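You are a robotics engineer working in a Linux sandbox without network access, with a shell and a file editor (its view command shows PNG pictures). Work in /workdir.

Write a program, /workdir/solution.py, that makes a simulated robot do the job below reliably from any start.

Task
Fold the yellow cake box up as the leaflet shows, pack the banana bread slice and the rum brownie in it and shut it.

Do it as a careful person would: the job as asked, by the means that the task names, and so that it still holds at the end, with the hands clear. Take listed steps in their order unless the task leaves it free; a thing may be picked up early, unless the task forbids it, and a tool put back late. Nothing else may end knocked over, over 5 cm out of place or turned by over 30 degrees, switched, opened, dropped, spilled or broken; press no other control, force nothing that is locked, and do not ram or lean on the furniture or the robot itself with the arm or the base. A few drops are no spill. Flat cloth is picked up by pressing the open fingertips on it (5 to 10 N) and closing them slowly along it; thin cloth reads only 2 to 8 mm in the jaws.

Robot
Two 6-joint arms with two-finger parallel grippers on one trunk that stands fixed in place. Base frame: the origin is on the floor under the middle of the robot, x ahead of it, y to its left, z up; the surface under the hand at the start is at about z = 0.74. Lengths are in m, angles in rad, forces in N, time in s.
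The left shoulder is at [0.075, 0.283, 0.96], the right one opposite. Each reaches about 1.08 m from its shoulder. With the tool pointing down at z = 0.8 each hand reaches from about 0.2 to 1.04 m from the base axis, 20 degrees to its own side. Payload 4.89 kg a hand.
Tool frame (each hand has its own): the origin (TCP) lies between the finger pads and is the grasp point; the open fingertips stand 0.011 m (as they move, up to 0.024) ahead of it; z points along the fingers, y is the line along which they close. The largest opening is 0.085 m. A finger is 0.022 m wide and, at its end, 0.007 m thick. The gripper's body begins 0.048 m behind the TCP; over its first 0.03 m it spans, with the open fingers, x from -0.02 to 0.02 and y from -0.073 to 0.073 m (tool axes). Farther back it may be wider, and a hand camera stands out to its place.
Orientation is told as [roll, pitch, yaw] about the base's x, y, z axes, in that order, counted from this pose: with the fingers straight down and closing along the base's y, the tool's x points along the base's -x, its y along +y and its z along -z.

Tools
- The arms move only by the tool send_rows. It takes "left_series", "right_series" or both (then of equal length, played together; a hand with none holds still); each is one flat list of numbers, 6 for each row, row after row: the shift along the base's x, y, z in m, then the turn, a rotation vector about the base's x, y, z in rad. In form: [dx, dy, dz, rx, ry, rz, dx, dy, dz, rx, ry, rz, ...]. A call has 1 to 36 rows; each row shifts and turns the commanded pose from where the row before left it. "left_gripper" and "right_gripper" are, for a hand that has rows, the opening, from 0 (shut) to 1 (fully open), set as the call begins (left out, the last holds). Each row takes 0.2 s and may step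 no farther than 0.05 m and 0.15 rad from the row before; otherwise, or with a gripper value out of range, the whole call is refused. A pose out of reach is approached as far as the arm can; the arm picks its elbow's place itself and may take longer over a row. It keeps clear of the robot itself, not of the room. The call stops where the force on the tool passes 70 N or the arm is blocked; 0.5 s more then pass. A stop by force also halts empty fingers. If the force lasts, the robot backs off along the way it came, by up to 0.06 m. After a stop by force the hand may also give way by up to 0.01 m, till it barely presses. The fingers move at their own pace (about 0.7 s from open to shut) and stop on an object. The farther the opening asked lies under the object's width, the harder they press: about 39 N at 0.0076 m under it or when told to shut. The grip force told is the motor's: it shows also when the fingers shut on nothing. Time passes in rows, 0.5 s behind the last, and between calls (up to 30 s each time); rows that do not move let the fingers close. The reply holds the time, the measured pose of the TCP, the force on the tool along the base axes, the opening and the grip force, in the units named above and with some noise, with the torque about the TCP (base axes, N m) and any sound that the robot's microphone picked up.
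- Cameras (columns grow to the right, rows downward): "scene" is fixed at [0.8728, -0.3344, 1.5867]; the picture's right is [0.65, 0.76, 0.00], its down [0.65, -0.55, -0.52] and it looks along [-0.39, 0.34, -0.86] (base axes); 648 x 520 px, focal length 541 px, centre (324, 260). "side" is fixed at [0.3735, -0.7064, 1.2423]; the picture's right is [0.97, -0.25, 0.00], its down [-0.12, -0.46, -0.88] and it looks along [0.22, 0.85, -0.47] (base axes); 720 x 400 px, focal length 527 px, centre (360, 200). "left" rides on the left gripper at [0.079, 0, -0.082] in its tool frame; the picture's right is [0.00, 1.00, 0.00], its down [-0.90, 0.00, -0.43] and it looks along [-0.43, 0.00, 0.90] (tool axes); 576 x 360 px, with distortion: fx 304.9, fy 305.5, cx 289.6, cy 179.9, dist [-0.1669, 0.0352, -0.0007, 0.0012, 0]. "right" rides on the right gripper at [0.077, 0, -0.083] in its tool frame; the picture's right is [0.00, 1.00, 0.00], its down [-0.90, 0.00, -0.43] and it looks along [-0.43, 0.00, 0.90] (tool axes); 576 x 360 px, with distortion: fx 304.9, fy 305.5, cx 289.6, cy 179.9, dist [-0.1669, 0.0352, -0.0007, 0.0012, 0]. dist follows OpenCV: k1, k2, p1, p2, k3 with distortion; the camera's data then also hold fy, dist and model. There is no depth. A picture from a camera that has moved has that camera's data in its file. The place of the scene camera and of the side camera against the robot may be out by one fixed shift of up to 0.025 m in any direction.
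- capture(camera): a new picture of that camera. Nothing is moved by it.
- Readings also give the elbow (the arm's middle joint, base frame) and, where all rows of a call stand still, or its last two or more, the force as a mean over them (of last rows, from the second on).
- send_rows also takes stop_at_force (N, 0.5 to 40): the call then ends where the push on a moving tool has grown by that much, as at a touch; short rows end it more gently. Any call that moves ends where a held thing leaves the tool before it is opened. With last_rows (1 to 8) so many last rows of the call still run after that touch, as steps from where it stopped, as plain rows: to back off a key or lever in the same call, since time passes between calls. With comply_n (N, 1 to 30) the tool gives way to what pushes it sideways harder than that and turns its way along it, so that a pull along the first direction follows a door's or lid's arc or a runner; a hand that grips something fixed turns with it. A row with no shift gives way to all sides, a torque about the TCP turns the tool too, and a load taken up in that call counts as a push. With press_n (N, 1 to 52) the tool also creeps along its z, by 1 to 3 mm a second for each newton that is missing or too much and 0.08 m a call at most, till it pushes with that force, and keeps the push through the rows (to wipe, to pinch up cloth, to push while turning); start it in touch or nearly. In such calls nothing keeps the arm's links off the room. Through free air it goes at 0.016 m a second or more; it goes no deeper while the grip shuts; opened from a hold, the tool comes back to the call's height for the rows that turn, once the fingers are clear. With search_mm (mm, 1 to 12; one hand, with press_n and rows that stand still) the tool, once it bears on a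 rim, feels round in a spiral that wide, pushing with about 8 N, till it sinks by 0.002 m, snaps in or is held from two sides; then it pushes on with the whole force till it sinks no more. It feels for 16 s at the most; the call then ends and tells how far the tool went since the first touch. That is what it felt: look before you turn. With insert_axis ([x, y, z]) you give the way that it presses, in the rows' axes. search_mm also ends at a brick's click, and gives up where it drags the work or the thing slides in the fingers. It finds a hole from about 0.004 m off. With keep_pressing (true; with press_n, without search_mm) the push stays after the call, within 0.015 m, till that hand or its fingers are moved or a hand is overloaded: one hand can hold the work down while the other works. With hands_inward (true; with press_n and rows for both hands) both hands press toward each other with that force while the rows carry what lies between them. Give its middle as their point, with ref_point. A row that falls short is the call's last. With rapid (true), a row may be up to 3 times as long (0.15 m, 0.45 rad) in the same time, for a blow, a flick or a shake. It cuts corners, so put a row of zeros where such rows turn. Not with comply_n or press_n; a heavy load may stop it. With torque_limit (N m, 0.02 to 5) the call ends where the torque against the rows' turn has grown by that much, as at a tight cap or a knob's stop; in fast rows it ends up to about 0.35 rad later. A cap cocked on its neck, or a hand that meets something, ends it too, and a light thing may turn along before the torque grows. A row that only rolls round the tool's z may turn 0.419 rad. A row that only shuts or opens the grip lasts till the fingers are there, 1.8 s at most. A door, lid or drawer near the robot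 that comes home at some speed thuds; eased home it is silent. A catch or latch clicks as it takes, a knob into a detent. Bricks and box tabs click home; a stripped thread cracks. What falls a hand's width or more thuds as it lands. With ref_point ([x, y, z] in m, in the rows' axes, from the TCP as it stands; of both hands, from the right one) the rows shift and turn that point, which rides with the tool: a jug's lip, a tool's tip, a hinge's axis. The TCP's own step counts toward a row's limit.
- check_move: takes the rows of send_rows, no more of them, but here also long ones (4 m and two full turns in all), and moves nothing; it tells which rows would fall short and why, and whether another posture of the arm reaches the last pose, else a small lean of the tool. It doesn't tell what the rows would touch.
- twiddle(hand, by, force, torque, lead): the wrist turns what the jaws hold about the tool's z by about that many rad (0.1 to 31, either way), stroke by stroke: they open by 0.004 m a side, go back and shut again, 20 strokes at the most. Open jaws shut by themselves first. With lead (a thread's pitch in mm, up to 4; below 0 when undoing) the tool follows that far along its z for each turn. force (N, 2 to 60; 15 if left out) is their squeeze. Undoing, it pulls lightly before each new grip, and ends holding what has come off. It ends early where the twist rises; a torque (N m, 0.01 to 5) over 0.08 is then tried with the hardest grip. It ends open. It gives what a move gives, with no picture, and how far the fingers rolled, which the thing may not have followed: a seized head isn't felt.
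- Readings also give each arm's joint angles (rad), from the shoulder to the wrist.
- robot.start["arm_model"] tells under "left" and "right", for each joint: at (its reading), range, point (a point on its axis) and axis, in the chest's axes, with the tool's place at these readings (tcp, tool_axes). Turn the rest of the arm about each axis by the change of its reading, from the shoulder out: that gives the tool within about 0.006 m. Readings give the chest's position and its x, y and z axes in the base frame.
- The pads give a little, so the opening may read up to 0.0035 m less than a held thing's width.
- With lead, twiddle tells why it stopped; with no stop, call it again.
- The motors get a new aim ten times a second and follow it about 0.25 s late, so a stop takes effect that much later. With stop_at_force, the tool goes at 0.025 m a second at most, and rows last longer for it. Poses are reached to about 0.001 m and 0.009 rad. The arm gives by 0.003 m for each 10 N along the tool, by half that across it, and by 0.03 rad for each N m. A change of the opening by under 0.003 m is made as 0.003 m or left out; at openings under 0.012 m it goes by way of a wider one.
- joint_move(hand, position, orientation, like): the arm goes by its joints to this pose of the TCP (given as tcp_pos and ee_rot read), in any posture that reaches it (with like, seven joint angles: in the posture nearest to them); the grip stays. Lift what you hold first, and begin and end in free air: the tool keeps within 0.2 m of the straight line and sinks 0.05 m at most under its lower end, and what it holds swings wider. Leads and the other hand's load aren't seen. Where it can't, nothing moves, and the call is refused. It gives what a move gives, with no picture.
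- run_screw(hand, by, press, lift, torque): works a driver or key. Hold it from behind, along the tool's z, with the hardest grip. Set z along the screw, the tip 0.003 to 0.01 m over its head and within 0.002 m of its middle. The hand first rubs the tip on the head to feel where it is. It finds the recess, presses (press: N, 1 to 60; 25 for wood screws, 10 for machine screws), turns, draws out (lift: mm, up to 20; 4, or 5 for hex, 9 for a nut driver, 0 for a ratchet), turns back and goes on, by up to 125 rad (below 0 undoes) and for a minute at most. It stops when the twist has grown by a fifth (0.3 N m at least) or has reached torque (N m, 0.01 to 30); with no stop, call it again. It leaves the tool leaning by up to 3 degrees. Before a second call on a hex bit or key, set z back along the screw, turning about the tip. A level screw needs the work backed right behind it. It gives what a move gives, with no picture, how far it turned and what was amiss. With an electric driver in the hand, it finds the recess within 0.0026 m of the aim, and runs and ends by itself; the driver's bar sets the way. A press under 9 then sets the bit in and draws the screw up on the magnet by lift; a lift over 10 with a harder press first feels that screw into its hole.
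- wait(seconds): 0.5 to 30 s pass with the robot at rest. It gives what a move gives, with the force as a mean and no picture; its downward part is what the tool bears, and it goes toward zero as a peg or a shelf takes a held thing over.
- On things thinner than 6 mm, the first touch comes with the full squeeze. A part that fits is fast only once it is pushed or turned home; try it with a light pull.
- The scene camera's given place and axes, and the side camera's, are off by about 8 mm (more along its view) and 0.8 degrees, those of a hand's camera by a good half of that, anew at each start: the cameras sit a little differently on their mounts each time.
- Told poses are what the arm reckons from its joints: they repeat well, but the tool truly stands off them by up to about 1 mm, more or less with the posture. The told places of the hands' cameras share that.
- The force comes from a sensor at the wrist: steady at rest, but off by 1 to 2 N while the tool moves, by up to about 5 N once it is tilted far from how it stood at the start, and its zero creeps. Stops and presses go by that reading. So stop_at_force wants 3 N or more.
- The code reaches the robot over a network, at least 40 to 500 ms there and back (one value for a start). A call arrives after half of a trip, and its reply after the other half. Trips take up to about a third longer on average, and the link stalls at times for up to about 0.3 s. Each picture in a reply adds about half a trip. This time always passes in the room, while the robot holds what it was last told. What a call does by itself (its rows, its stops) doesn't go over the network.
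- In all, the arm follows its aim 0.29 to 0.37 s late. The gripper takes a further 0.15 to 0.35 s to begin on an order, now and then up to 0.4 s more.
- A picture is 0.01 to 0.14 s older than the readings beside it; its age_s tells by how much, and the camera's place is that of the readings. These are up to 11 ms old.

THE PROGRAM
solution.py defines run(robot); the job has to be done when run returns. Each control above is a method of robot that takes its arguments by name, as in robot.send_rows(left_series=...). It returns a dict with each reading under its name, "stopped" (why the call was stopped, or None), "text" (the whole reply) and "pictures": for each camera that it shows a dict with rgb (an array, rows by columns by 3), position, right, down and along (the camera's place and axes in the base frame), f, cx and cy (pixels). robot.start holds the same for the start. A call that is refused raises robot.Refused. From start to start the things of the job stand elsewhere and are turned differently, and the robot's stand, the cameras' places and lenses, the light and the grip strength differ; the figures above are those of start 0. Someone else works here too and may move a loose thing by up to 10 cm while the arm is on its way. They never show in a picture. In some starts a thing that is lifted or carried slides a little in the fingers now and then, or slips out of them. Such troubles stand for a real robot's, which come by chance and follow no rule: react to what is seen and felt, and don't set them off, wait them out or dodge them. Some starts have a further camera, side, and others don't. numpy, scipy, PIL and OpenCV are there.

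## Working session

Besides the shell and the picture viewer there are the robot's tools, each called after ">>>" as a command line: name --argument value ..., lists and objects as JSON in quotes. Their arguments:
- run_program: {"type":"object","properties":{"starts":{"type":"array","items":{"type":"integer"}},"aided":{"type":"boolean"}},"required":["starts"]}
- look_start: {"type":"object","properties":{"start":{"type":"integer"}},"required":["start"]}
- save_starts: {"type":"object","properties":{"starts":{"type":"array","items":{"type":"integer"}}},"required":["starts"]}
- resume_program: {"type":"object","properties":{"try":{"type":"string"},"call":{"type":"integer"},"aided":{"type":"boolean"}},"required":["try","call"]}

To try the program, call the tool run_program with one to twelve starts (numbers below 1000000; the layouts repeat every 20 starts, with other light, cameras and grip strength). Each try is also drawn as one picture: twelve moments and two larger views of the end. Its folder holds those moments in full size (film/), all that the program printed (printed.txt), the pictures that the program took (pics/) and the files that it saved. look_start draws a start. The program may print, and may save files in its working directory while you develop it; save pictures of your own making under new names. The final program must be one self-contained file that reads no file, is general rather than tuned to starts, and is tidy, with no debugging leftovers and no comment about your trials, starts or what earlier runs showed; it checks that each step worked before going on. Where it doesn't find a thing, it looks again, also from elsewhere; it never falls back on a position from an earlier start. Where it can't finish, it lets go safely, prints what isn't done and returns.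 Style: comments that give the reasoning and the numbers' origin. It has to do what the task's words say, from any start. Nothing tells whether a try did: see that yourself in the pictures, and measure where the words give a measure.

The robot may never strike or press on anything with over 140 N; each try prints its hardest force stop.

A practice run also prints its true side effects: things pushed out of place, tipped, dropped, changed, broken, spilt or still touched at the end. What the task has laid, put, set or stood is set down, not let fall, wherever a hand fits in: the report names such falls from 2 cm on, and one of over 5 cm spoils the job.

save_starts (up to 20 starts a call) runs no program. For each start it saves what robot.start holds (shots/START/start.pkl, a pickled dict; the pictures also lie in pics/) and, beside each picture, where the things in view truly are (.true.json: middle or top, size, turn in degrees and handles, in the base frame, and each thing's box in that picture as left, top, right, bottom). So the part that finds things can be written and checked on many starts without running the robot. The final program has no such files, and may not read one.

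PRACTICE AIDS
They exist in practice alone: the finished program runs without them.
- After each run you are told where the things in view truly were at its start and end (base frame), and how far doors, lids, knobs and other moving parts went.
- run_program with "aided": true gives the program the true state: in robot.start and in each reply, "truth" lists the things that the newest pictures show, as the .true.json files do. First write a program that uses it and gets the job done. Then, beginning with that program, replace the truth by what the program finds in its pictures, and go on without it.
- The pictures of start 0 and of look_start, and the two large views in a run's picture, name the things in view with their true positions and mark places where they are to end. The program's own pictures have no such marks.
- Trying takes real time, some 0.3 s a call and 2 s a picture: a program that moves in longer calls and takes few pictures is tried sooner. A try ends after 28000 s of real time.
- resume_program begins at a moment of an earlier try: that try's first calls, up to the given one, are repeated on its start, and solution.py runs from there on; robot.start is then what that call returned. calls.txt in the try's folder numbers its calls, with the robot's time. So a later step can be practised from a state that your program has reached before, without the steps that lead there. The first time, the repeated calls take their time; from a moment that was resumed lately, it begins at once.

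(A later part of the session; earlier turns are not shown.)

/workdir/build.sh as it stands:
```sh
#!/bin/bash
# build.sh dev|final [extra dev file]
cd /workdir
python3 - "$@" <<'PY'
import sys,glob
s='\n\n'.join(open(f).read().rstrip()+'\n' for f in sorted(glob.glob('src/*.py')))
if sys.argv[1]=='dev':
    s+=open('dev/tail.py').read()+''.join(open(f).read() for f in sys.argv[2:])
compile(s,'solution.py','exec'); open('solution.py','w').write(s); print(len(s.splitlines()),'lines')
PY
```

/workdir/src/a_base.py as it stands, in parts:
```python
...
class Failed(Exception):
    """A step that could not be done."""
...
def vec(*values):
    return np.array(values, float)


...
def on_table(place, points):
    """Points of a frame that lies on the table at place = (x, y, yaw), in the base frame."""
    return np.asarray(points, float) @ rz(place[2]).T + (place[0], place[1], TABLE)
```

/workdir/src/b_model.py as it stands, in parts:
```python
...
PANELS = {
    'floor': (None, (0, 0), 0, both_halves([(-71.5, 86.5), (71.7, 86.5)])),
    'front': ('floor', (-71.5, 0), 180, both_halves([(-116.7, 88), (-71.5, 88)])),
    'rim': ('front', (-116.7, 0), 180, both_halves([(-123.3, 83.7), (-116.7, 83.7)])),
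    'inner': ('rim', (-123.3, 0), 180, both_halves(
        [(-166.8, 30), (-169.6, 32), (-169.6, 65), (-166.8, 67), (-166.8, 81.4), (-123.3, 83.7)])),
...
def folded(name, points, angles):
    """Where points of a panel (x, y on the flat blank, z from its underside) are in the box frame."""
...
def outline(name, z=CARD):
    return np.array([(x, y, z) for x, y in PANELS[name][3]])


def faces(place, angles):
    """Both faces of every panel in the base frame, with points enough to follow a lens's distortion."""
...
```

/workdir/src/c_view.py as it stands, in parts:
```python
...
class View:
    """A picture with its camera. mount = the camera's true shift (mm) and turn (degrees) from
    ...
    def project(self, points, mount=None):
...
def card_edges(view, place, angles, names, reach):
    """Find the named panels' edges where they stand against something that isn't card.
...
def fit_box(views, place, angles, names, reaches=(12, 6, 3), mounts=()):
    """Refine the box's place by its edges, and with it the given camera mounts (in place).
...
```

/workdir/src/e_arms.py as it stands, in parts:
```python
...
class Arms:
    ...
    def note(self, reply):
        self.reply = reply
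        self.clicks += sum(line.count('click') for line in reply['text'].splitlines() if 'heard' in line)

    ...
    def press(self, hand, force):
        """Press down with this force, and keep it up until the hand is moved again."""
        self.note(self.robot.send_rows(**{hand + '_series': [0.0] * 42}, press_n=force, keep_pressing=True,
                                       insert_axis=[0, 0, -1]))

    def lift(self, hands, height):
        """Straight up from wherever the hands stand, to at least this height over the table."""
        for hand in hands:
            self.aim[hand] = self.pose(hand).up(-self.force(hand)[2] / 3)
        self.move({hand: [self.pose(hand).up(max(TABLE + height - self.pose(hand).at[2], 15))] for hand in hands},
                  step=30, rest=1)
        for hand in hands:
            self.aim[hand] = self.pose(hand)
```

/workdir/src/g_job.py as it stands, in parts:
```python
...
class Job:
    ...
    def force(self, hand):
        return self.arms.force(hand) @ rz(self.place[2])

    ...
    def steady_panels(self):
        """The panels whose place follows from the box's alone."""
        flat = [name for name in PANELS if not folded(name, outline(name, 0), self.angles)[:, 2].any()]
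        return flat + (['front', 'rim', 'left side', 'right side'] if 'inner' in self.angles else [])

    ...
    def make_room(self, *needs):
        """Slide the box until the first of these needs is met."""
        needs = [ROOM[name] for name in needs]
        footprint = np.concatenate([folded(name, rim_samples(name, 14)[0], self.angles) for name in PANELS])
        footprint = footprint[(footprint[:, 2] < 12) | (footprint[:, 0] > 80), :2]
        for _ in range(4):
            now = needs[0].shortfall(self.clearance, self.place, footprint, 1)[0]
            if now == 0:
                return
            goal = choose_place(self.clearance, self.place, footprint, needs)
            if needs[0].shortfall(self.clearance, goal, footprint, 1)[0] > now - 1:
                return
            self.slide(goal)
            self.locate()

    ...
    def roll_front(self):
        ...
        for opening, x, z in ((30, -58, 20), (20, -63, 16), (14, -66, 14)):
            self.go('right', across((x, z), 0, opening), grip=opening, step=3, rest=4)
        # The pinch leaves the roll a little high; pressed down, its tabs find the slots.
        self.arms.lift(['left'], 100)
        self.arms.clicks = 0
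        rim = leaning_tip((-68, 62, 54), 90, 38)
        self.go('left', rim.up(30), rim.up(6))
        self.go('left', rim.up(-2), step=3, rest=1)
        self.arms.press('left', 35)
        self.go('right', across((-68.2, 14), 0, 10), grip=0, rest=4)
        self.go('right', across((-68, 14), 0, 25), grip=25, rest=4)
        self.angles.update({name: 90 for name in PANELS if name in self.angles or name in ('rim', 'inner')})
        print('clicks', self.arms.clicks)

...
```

```bash
cd /workdir && cat > dev/ld.py <<'EOF'
import sys,pickle,time,glob,os
exec(''.join(open(f).read()+'\n' for f in sorted(glob.glob('/workdir/src/*.py'))))
np.set_printoptions(precision=1,suppress=True,linewidth=170)
NM={'front wall':'front','wall top':'rim','inner wall':'inner','back wall':'back','lid flap':'flap','left lid wing':'left wing','right lid wing':'right wing'}
KEY={'FW':'front','WT':'rim','IW':'inner','BW':'back','Ld':'lid','LF':'flap','LLW':'left wing','RLW':'right wing','LS':'left side','RS':'right side','LFE':'left front ear','RFE':'right front ear','LBE':'left back ear','RBE':'right back ear'}
def load(f):
    d=pickle.load(open(f,'rb')); d['pic']['rgb']=cv2.imdecode(d['pic']['rgb'],1); d['view']=View(d['pic'],d['mounts'][d['hand']])
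    d['true_angles']={KEY[k]:v for k,v in d['seen'].items()}; d['true']=None
    A=[];Q=[]
    for t in d['truth'] or []:
        n=t['name'][16:]; n=NM.get(n,n)
        if 'now' in t and n in PANELS: d['true_angles'][n]=t['now']
        if t['name']=='yellow cake box': d['true']=vec(t['centre'][0]*1000,t['centre'][1]*1000,t['yaw']+90); A.append((0,0)); Q.append(d['true'][:2])
    loc={'right side':(0,-86.5),'left side':(0,86.5),'back wall':(71.6,0),'front wall':(-71.5,0)}
    for t in d['truth'] or []:
        n=t['name'][16:]
        if n in loc: A.append(loc[n]); Q.append(vec(*t['pivot'][:2])*1000)
        if n in ('lid','lid flap') and abs(t['centre'][2]-0.7415)<0.0011 and abs(t['now'])<.6: A.append((183.4 if n=='lid' else 267.7,0)); Q.append(vec(*t['centre'][:2])*1000)
    if len(A)>3:
        za=np.array(A)@[1,1j]; zb=np.array(Q)@[1,1j]; a=np.angle(np.sum((zb-zb.mean())*np.conj(za-za.mean()))); t=zb.mean()-np.exp(1j*a)*za.mean(); d['true']=vec(t.real,t.imag,np.degrees(a))
    return d
def steady(angles):
    j=Job.__new__(Job); j.angles=angles; return j.steady_panels()
def draw(d,place,angles,names=(),reach=4,z=2):
    v=d['view']; im=cv2.resize(d['pic']['rgb'][:,:,::-1],None,fx=z,fy=z,interpolation=cv2.INTER_CUBIC)
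    if names:
        P,px,n,_=card_edges(v,place,angles,names,reach); e=np.sum((px-v.project(on_table(place,P)))*n,1)
        for p,ee in zip(px,e): cv2.circle(im,tuple(np.round((p+.5)*z).astype(int)),2,(0,255,0) if abs(ee)<.7 else (0,0,255) if ee>0 else (255,0,0),-1)
    else:
        for f in list(faces(place,angles))[::2]: cv2.polylines(im,[np.round((v.project(f)+.5)*z).astype(np.int32)],True,(255,0,0),1)
    return im
EOF
cat > dev/t_look.py <<'EOF'
exec(open('/workdir/dev/ld.py').read())
for r in sys.argv[1:]:
  for f in sorted(glob.glob(f'runs/{r}/p*.pkl')):
    d=load(f)
    if 'look_again' not in d['where'] or d['true'] is None: continue
    p,sh=fit_box([d['view']],d['place'],d['angles'],steady(d['angles']))
    print(f[-8:],d['where'][:14],'before',d['place']-d['true'],'after',p-d['true'],round(sh,2))
  print(d['mounts'])
EOF
python3 dev/t_look.py 050_start16 051_start7; python3 - <<'EOF'
exec(open('/workdir/dev/ld.py').read())
d=load('/workdir/runs/051_start7/p106.pkl')
cv2.imwrite('/workdir/v/a.png',draw(d,d['true'],d['angles'],steady(d['angles'])))
EOF
```

```text
p032.pkl fold_side/look before [-0.5 -0.6  0.1] after [-0.4 -0.8  0.1] 0.8
p055.pkl fold_side/look before [-0.7 -0.9  0.2] after [-1.  -0.6  0.2] 0.98
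p071.pkl fold_ears/look before [-0.7 -1.4  0.1] after [-1.  -0.7  0. ] 0.76
p087.pkl fold_ears/look before [-0.7 -0.8  0.1] after [-0.4 -1.1  0.1] 0.79
p103.pkl raise_front/lo before [-0.6 -0.8  0. ] after [-0.3 -1.1  0.1] 0.79
p120.pkl roll_front/loo before [-0.6 -0.1 -0. ] after [-0.5 -1.6  0.3] 0.7
{'left': array([-5.3, -3.3,  9.5, -0.2,  0.6,  0.1]), 'right': array([ 1.2, -4.8,  1. ,  0.3,  0.3, -0.2])}
p025.pkl fold_side/look before [-0.8 -1.5  0.1] after [-0.3 -1.2  0.1] 0.84
p042.pkl fold_side/look before [-0.9 -2.   0.2] after [-1.5 -1.6  0.1] 0.97
p058.pkl fold_ears/look before [-0.8 -1.9  0.3] after [-1.4 -1.   0.1] 0.87
p074.pkl fold_ears/look before [-1.2 -1.5  0.3] after [-0.5 -1.9  0.3] 0.85
p090.pkl raise_front/lo before [-1.2 -1.5  0.1] after [-0.5 -1.1  0.1] 0.78
p106.pkl roll_front/loo before [-1.2 -1.   0. ] after [-0.2 -3.8  0.8] 0.79
{'left': array([-0.1,  1.4, -2.3, -0.2, -0.3, -0.6]), 'right': array([-0.2, -0.4,  6.2, -0. , -0. , -0.1])}
```

View /workdir/v/a.png

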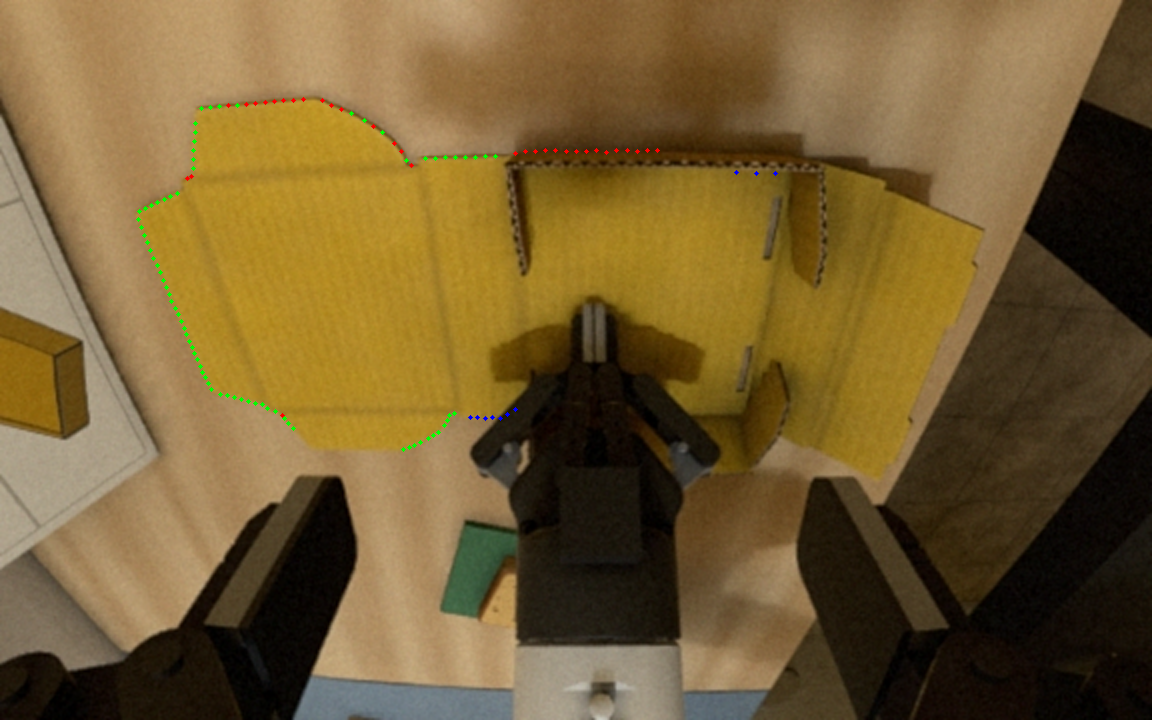

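```bash
cd /workdir && python3 - <<'EOF'
s=open('src/g_job.py').read()
s=s.replace('''        flat = [name for name in PANELS if not folded(name, outline(name, 0), self.angles)[:, 2].any()]
''','''        flat = [name for name in PANELS if name != 'floor' and not folded(name, outline(name, 0), self.angles)[:, 2].any()]
''')
s=s.replace("self.arms.press('left', 35)","self.arms.press('left', 40)")
open('src/g_job.py','w').write(s)
s=open('src/e_arms.py').read()
old=s[s.index("        self.note(self.robot.send_rows(**{hand + '_series': [0.0]"):s.index("    def lift(")]
s=s.replace(old,'''        for _ in range(4):
            self.note(self.robot.send_rows(**{hand + '_series': [0.0] * 42}, press_n=force, keep_pressing=True,
                                           insert_axis=[0, 0, -1]))
            if not self.reply['stopped'] and self.force(hand)[2] > 0.6 * force:
                return
        raise Failed(f'the {hand} hand found nothing firm to press on')

''')
open('src/e_arms.py','w').write(s)
EOF
python3 dev/t_look.py 051_start7; ./build.sh dev
```

```text
p025.pkl fold_side/look before [-0.8 -1.5  0.1] after [-0.3 -1.2  0.1] 0.84
p042.pkl fold_side/look before [-0.9 -2.   0.2] after [-1.5 -1.6  0.1] 0.97
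p058.pkl fold_ears/look before [-0.8 -1.9  0.3] after [-1.3 -1.6  0.2] 0.89
p074.pkl fold_ears/look before [-1.2 -1.5  0.3] after [-0.5 -1.4  0.2] 0.92
p090.pkl raise_front/lo before [-1.2 -1.5  0.1] after [-0.5 -1.   0.1] 0.91
p106.pkl roll_front/loo before [-1.2 -1.   0. ] after [-0.2 -0.6 -0. ] 0.95
{'left': array([-0.1,  1.4, -2.3, -0.2, -0.3, -0.6]), 'right': array([-0.2, -0.4,  6.2, -0. , -0. , -0.1])}
1082 lines
```

>>> run_program --starts '[7]' --aided true

```text
start 7: the program ran to its end; ended at 702 s after 305 calls; force stops 0; side effects: none; picture: runs/052_start7/film.png
truly, at the start (base frame, m): yellow cake box middle [0.56, -0.007, 0.741], turned -87.0 degrees; banana bread slice middle [0.641, 0.279, 0.757], turned -108.0 degrees; yellow cake box inside top [0.562, -0.006, 0.743], turned -87.0 degrees; rum brownie middle [0.61, -0.298, 0.758], turned 121.0 degrees; white cake board middle [0.61, -0.298, 0.744], turned 117.0 degrees; yellow cake box right back ear middle [0.659, -0.111, 0.741], turned to 0.0 degrees (shut 90.0, open 0.0); yellow cake box right side middle [0.566, -0.116, 0.741], turned to 0.0 degrees (shut 90.0, open 0.0); yellow cake box right lid wing middle [0.751, -0.096, 0.741], turned to 0.0 degrees (shut 90.0, open 0.0); yellow cake box right front ear middle [0.469, -0.12, 0.741], turned to -0.0 degrees (shut 90.0, open 0.0); yellow cake box left side middle [0.555, 0.102, 0.741], turned to 0.0 degrees (shut 90.0, open 0.0); yellow cake box left front ear middle [0.458, 0.098, 0.741], turned to -0.0 degrees (shut 90.0, open 0.0); yellow cake box left back ear middle [0.649, 0.107, 0.741], turned to 0.0 degrees (shut 90.0, open 0.0); green cake board middle [0.641, 0.279, 0.744], turned -104.0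 degrees; yellow cake box back wall middle [0.655, -0.002, 0.741], turned to -0.0 degrees (shut 90.0, open 0.0); yellow cake box front wall middle [0.466, -0.011, 0.741], turned to -0.0 degrees (shut 90.0, open 0.0); yellow cake box lid middle [0.743, 0.002, 0.741], turned to 0.0 degrees (shut 90.0, open 0.0)
truly, at the end (base frame, m): yellow cake box middle [0.516, -0.007, 0.741], turned -88.0 degrees; banana bread slice middle [0.64, 0.278, 0.757], turned -108.0 degrees; yellow cake box inside top [0.518, -0.007, 0.743], turned -88.0 degrees; rum brownie middle [0.515, -0.046, 0.753], turned 92.0 degrees; yellow cake box left side middle [0.514, 0.08, 0.764], turned to 89.3 degrees (shut 90.0, open 0.0); yellow cake box right side middle [0.519, -0.094, 0.764], turned to 89.3 degrees (shut 90.0, open 0.0); yellow cake box right back ear middle [0.584, -0.067, 0.764], turned to 94.7 degrees (shut 90.0, open 0.0); yellow cake box left back ear middle [0.581, 0.056, 0.764], turned to 93.4 degrees (shut 90.0, open 0.0); yellow cake box right lid wing middle [0.699, -0.082, 0.777], turned to 97.2 degrees (shut 90.0, open 0.0); yellow cake box left lid wing middle [0.694, 0.078, 0.777], turned to 97.7 degrees (shut 90.0, open 0.0); white cake board middle [0.612, -0.297, 0.744], turned 118.0 degrees; yellow cake box wall top middle [0.448, -0.009, 0.787], turned to 89.5 degrees (shut 90.0, open 0.0); green cake board middle [0.64, 0.279, 0.744], turned -104.0 degrees; yellow cake box inner wall middle [0.452, -0.009, 0.764], turned to 89.6 degrees (shut 90.0, open 0.0); yellow cake box front wall middle [0.444, -0.009, 0.764], turned to 89.3 degrees (shut 90.0, open 0.0); yellow cake box back wall middle [0.61, -0.004, 0.744], turned to 5.6 degrees (shut 90.0, open 0.0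)
truly, parts that move: yellow cake box right back ear turns from 90 (shut) to 0 (open) degrees: 0 at the start, -6.6 to 158.8 on the way, 94.7 at the end; yellow cake box right side turns from 90 (shut) to 0 (open) degrees: 0 at the start, 0 to 137.6 on the way, 89.3 at the end; yellow cake box right lid wing turns from 90 (shut) to 0 (open) degrees: 0 at the start, 0 to 162.2 on the way, 97.2 at the end; yellow cake box right front ear turns from 90 (shut) to 0 (open) degrees: -0 at the start, -6.6 to 155 on the way, 89.6 at the end; yellow cake box left side turns from 90 (shut) to 0 (open) degrees: 0 at the start, 0 to 140.9 on the way, 89.3 at the end; yellow cake box left front ear turns from 90 (shut) to 0 (open) degrees: -0 at the start, -13.6 to 150.7 on the way, 89.6 at the end; yellow cake box left back ear turns from 90 (shut) to 0 (open) degrees: 0 at the start, -13.6 to 156.5 on the way, 93.4 at the end; yellow cake box back wall turns from 90 (shut) to 0 (open) degrees: -0 at the start, -0.1 to 88.5 on the way, 5.6 at the end
clicks 2
305 calls BW=5 FW=89 IW=90 LBE=94 LF=46 LFE=90 LLW=98 LS=89 Ld=7 RBE=95 RFE=90 RLW=97 RS=89 WT=90
```

```bash
cd /workdir && cat > lg.sh <<'EOF'
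#!/bin/bash
# lg.sh run pattern : short log lines
grep -E "$2" /workdir/runs/$1*/log.txt | grep -vE "stand_back|view_from|locate|/hold:" | sed -E 's/make_room\///; s/STOP stopped in row ([0-9]+) \((left|right) hand\): the held thing[^|]*/HT\1 /; s/ \| *$//' | cut -c1-150
EOF
chmod +x lg.sh; ./lg.sh 052 "fold_back|fold_flap|fold_wing|raise_lid"
```

```text
[141] fold_back/slide:781 l(233 43 10.9) F(0 0 0) w0/25 r(-24 -34 11.8) F(1 -0 0) w0/20 | box=[3. 2. 0.],0,0
[142] fold_back/slide:783 l(232 44 2.7) F(-3 2 10) w0/23 r(-25 -35 3.6) F(-0 -3 11) w0/23 | box=[ 3.  2. -0.],0,0
[143] fold_back/slide:784 l(175 47 2.6) F(4 1 8) w0/23 r(-81 -32 3.8) F(5 -1 11) w0/23 | box=[-46.   7.  -0.],-1,0
[150] fold_back/hold_rim/hold/press:536 l(-78 10 44.6) F(-6 7 31) w0/23 | FW=91 box=[ 3.  2. -0.],-0,0
[153] fold_back/get_under:791 r(304 -29 9.5) F(1 0 -0) w30/0
[154] fold_back/get_under:793 r(303 -28 1.0) F(1 -1 4) w30/0
[155] fold_back/get_under:799 r(300 -28 1.4) F(12 1 1) w30/0
[156] fold_back/get_under:806 r(299 -32 2.8) F(14 1 0) w30/0 | LF=3 Ld=2
[157] fold_back:907 r(223 -30 153.9) F(2 -1 1) w30/0 | Ld=25
[158] fold_back:907 r(21 -29 194.3) F(1 -1 1) w30/0 | BW=88
[159] fold_back:908 r(248 -30 253.6) F(0 -1 1) w30/0 | BW=36 LF=2 Ld=11
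[160] fold_back:913 r(88 -31 64.9) F(2 0 1) w0/27
[161] fold_back:914 r(132 -30 4.4) F(-1 -0 8) w0/23 | BW=-0 Ld=5
[162] fold_back:915 r(110 -30 49.5) F(3 -1 -0) w0/26 | BW=5 Ld=7
[167] fold_flap/hold_lid:890 l(153 30 75.5) F(-2 -1 -0) w0/26 | box=[ 3.  0. -1.],0,0
[168] fold_flap/hold_lid:891 l(180 29 16.3) F(-1 -1 0) w0/25 | box=[4. 0. 6.],0,5
[169] fold_flap/hold_lid:892 l(181 30 6.6) F(-3 -1 2) w0/23 | box=[ 5.  0. 21.],0,12
[170] fold_flap/hold_lid/press:536 l(181 29 5.9) F(-8 1 21) w0/23 | box=[ 5.  0. 21.],0,12
[173] fold_flap/get_under:791 r(305 -28 9.5) F(2 -0 0) w30/0 | box=[ 3.  1. 20.],-0,12
[174] fold_flap/get_under:793 r(304 -29 1.1) F(1 -1 4) w30/0 | box=[ 3.  1. 20.],-0,12
[175] fold_flap/get_under:799 r(300 -29 1.4) F(9 -0 0) w30/0 | box=[ 3.  1. 20.],-0,12
[176] fold_flap/get_under:806 r(299 -31 3.2) F(8 0 1) w30/0 | LF=11 box=[ 2.  2. 20.],-0,12
[177] fold_flap:925 r(261 -31 26.9) F(4 -2 1) w30/0 | LF=93 box=[ 2.  2. 20.],-0,12
[178] fold_flap:926 r(290 -31 13.5) F(0 -1 2) w30/0 | LF=47 box=[ 2.  2. 20.],-0,12
[183] fold_wing/hold_lid:890 l(158 20 78.8) F(-2 -1 -0) w0/26 | box=[ 3.  3. -0.],-0,0
[184] fold_wing/hold_lid:891 l(185 19 16.6) F(-2 -1 -0) w0/26 | box=[4. 3. 8.],-0,6
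[185] fold_wing/hold_lid:892 l(185 20 6.7) F(-1 -1 1) w0/23 | box=[ 6.  2. 22.],-0,13
[186] fold_wing/hold_lid/press:536 l(185 20 6.0) F(-7 1 21) w0/23 | box=[ 6.  2. 22.],-0,13
[189] fold_wing/get_under:791 r(197 -137 10.1) F(1 -0 1) w30/0 | box=[ 3.  1. 21.],0,13
[190] fold_wing/get_under:793 r(197 -136 1.0) F(-1 -1 6) w30/0 | box=[ 3.  1. 21.],0,13
[191] fold_wing/get_under:799 r(197 -131 1.1) F(-0 -6 6) w30/0 | box=[ 3.  1. 21.],0,13
[192] fold_wing/get_under:805 r(198 -131 1.1) F(0 -10 6) w30/0 | box=[ 3.  1. 21.],0,13
[193] fold_wing/get_under:806 r(194 -130 2.6) F(2 -7 4) w30/0 | RLW=8 box=[ 3.  1. 21.],0,13
[194] fold_wing:937 r(194 -71 11.3) F(1 -1 4) w30/0 | RLW=162 box=[ 3.  1. 21.],0,13
[195] fold_wing:938 | box=[ 3.  1. 21.],0,13
[196] fold_wing:939 r(196 -102 19.5) F(0 -0 -1) w30/0 | RLW=97 box=[ 3.  1. 21.],0,13
[201] fold_wing/hold_lid:890 r(158 -19 79.8) F(2 -1 -1) w0/19 | box=[ 3.  3. -0.],0,0
[202] fold_wing/hold_lid:891 r(184 -20 17.4) F(2 -0 0) w0/19 | box=[4. 3. 7.],0,6
[203] fold_wing/hold_lid:892 r(185 -19 6.3) F(2 -0 2) w0/23 | box=[ 6.  2. 22.],0,14
[204] fold_wing/hold_lid/press:536 r(185 -19 5.7) F(-4 -2 22) w0/23 | box=[ 6.  2. 22.],0,14
[207] fold_wing/get_under:791 l(197 137 9.6) F(-0 -0 -0) w30/0 | box=[ 4.  1. 22.],0,14
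[208] fold_wing/get_under:793 l(197 136 1.2) F(-2 -1 3) w30/0 | box=[ 4.  1. 22.],0,14
[209] fold_wing/get_under:799 l(197 132 1.4) F(0 8 2) w30/0 | box=[ 4.  1. 22.],0,14
[210] fold_wing/get_under:806 l(195 132 3.1) F(1 10 3) w30/0 | LLW=9 box=[ 4.  1. 22.],0,14
[211] fold_wing:937 l(194 71 12.1) F(-1 1 3) w30/0 | LLW=162 box=[ 4.  1. 22.],0,14
[212] fold_wing:938 | box=[ 4.  1. 22.],0,14
[213] fold_wing:939 l(195 102 20.9) F(-1 -1 -1) w30/0 | LLW=98 box=[ 4.  1. 22.],0,14
[220] raise_lid/hold_rim/hold/press:536 l(-78 10 44.4) F(-5 6 30) w0/22 | FW=91 box=[ 3.  3. -0.],0,0
[223] raise_lid:946 r(273 -30 49.2) F(0 -1 2) w0/24 | box=[ 3. -0. -1.],0,0
[224] raise_lid:947 r(-1 -30 116.9) F(1 0 1) w0/24 | BW=5 box=[ 3. -0. -1.],0,0
[225] raise_lid:947 r(-1 -30 116.9) F(1 0 2) w0/24 | box=[ 3. -0. -1.],0,0
[226] raise_lid:949 r(207 -30 187.7) F(0 -0 0) w0/24 | LF=46 box=[ 3. -0. -1.],0,0
```

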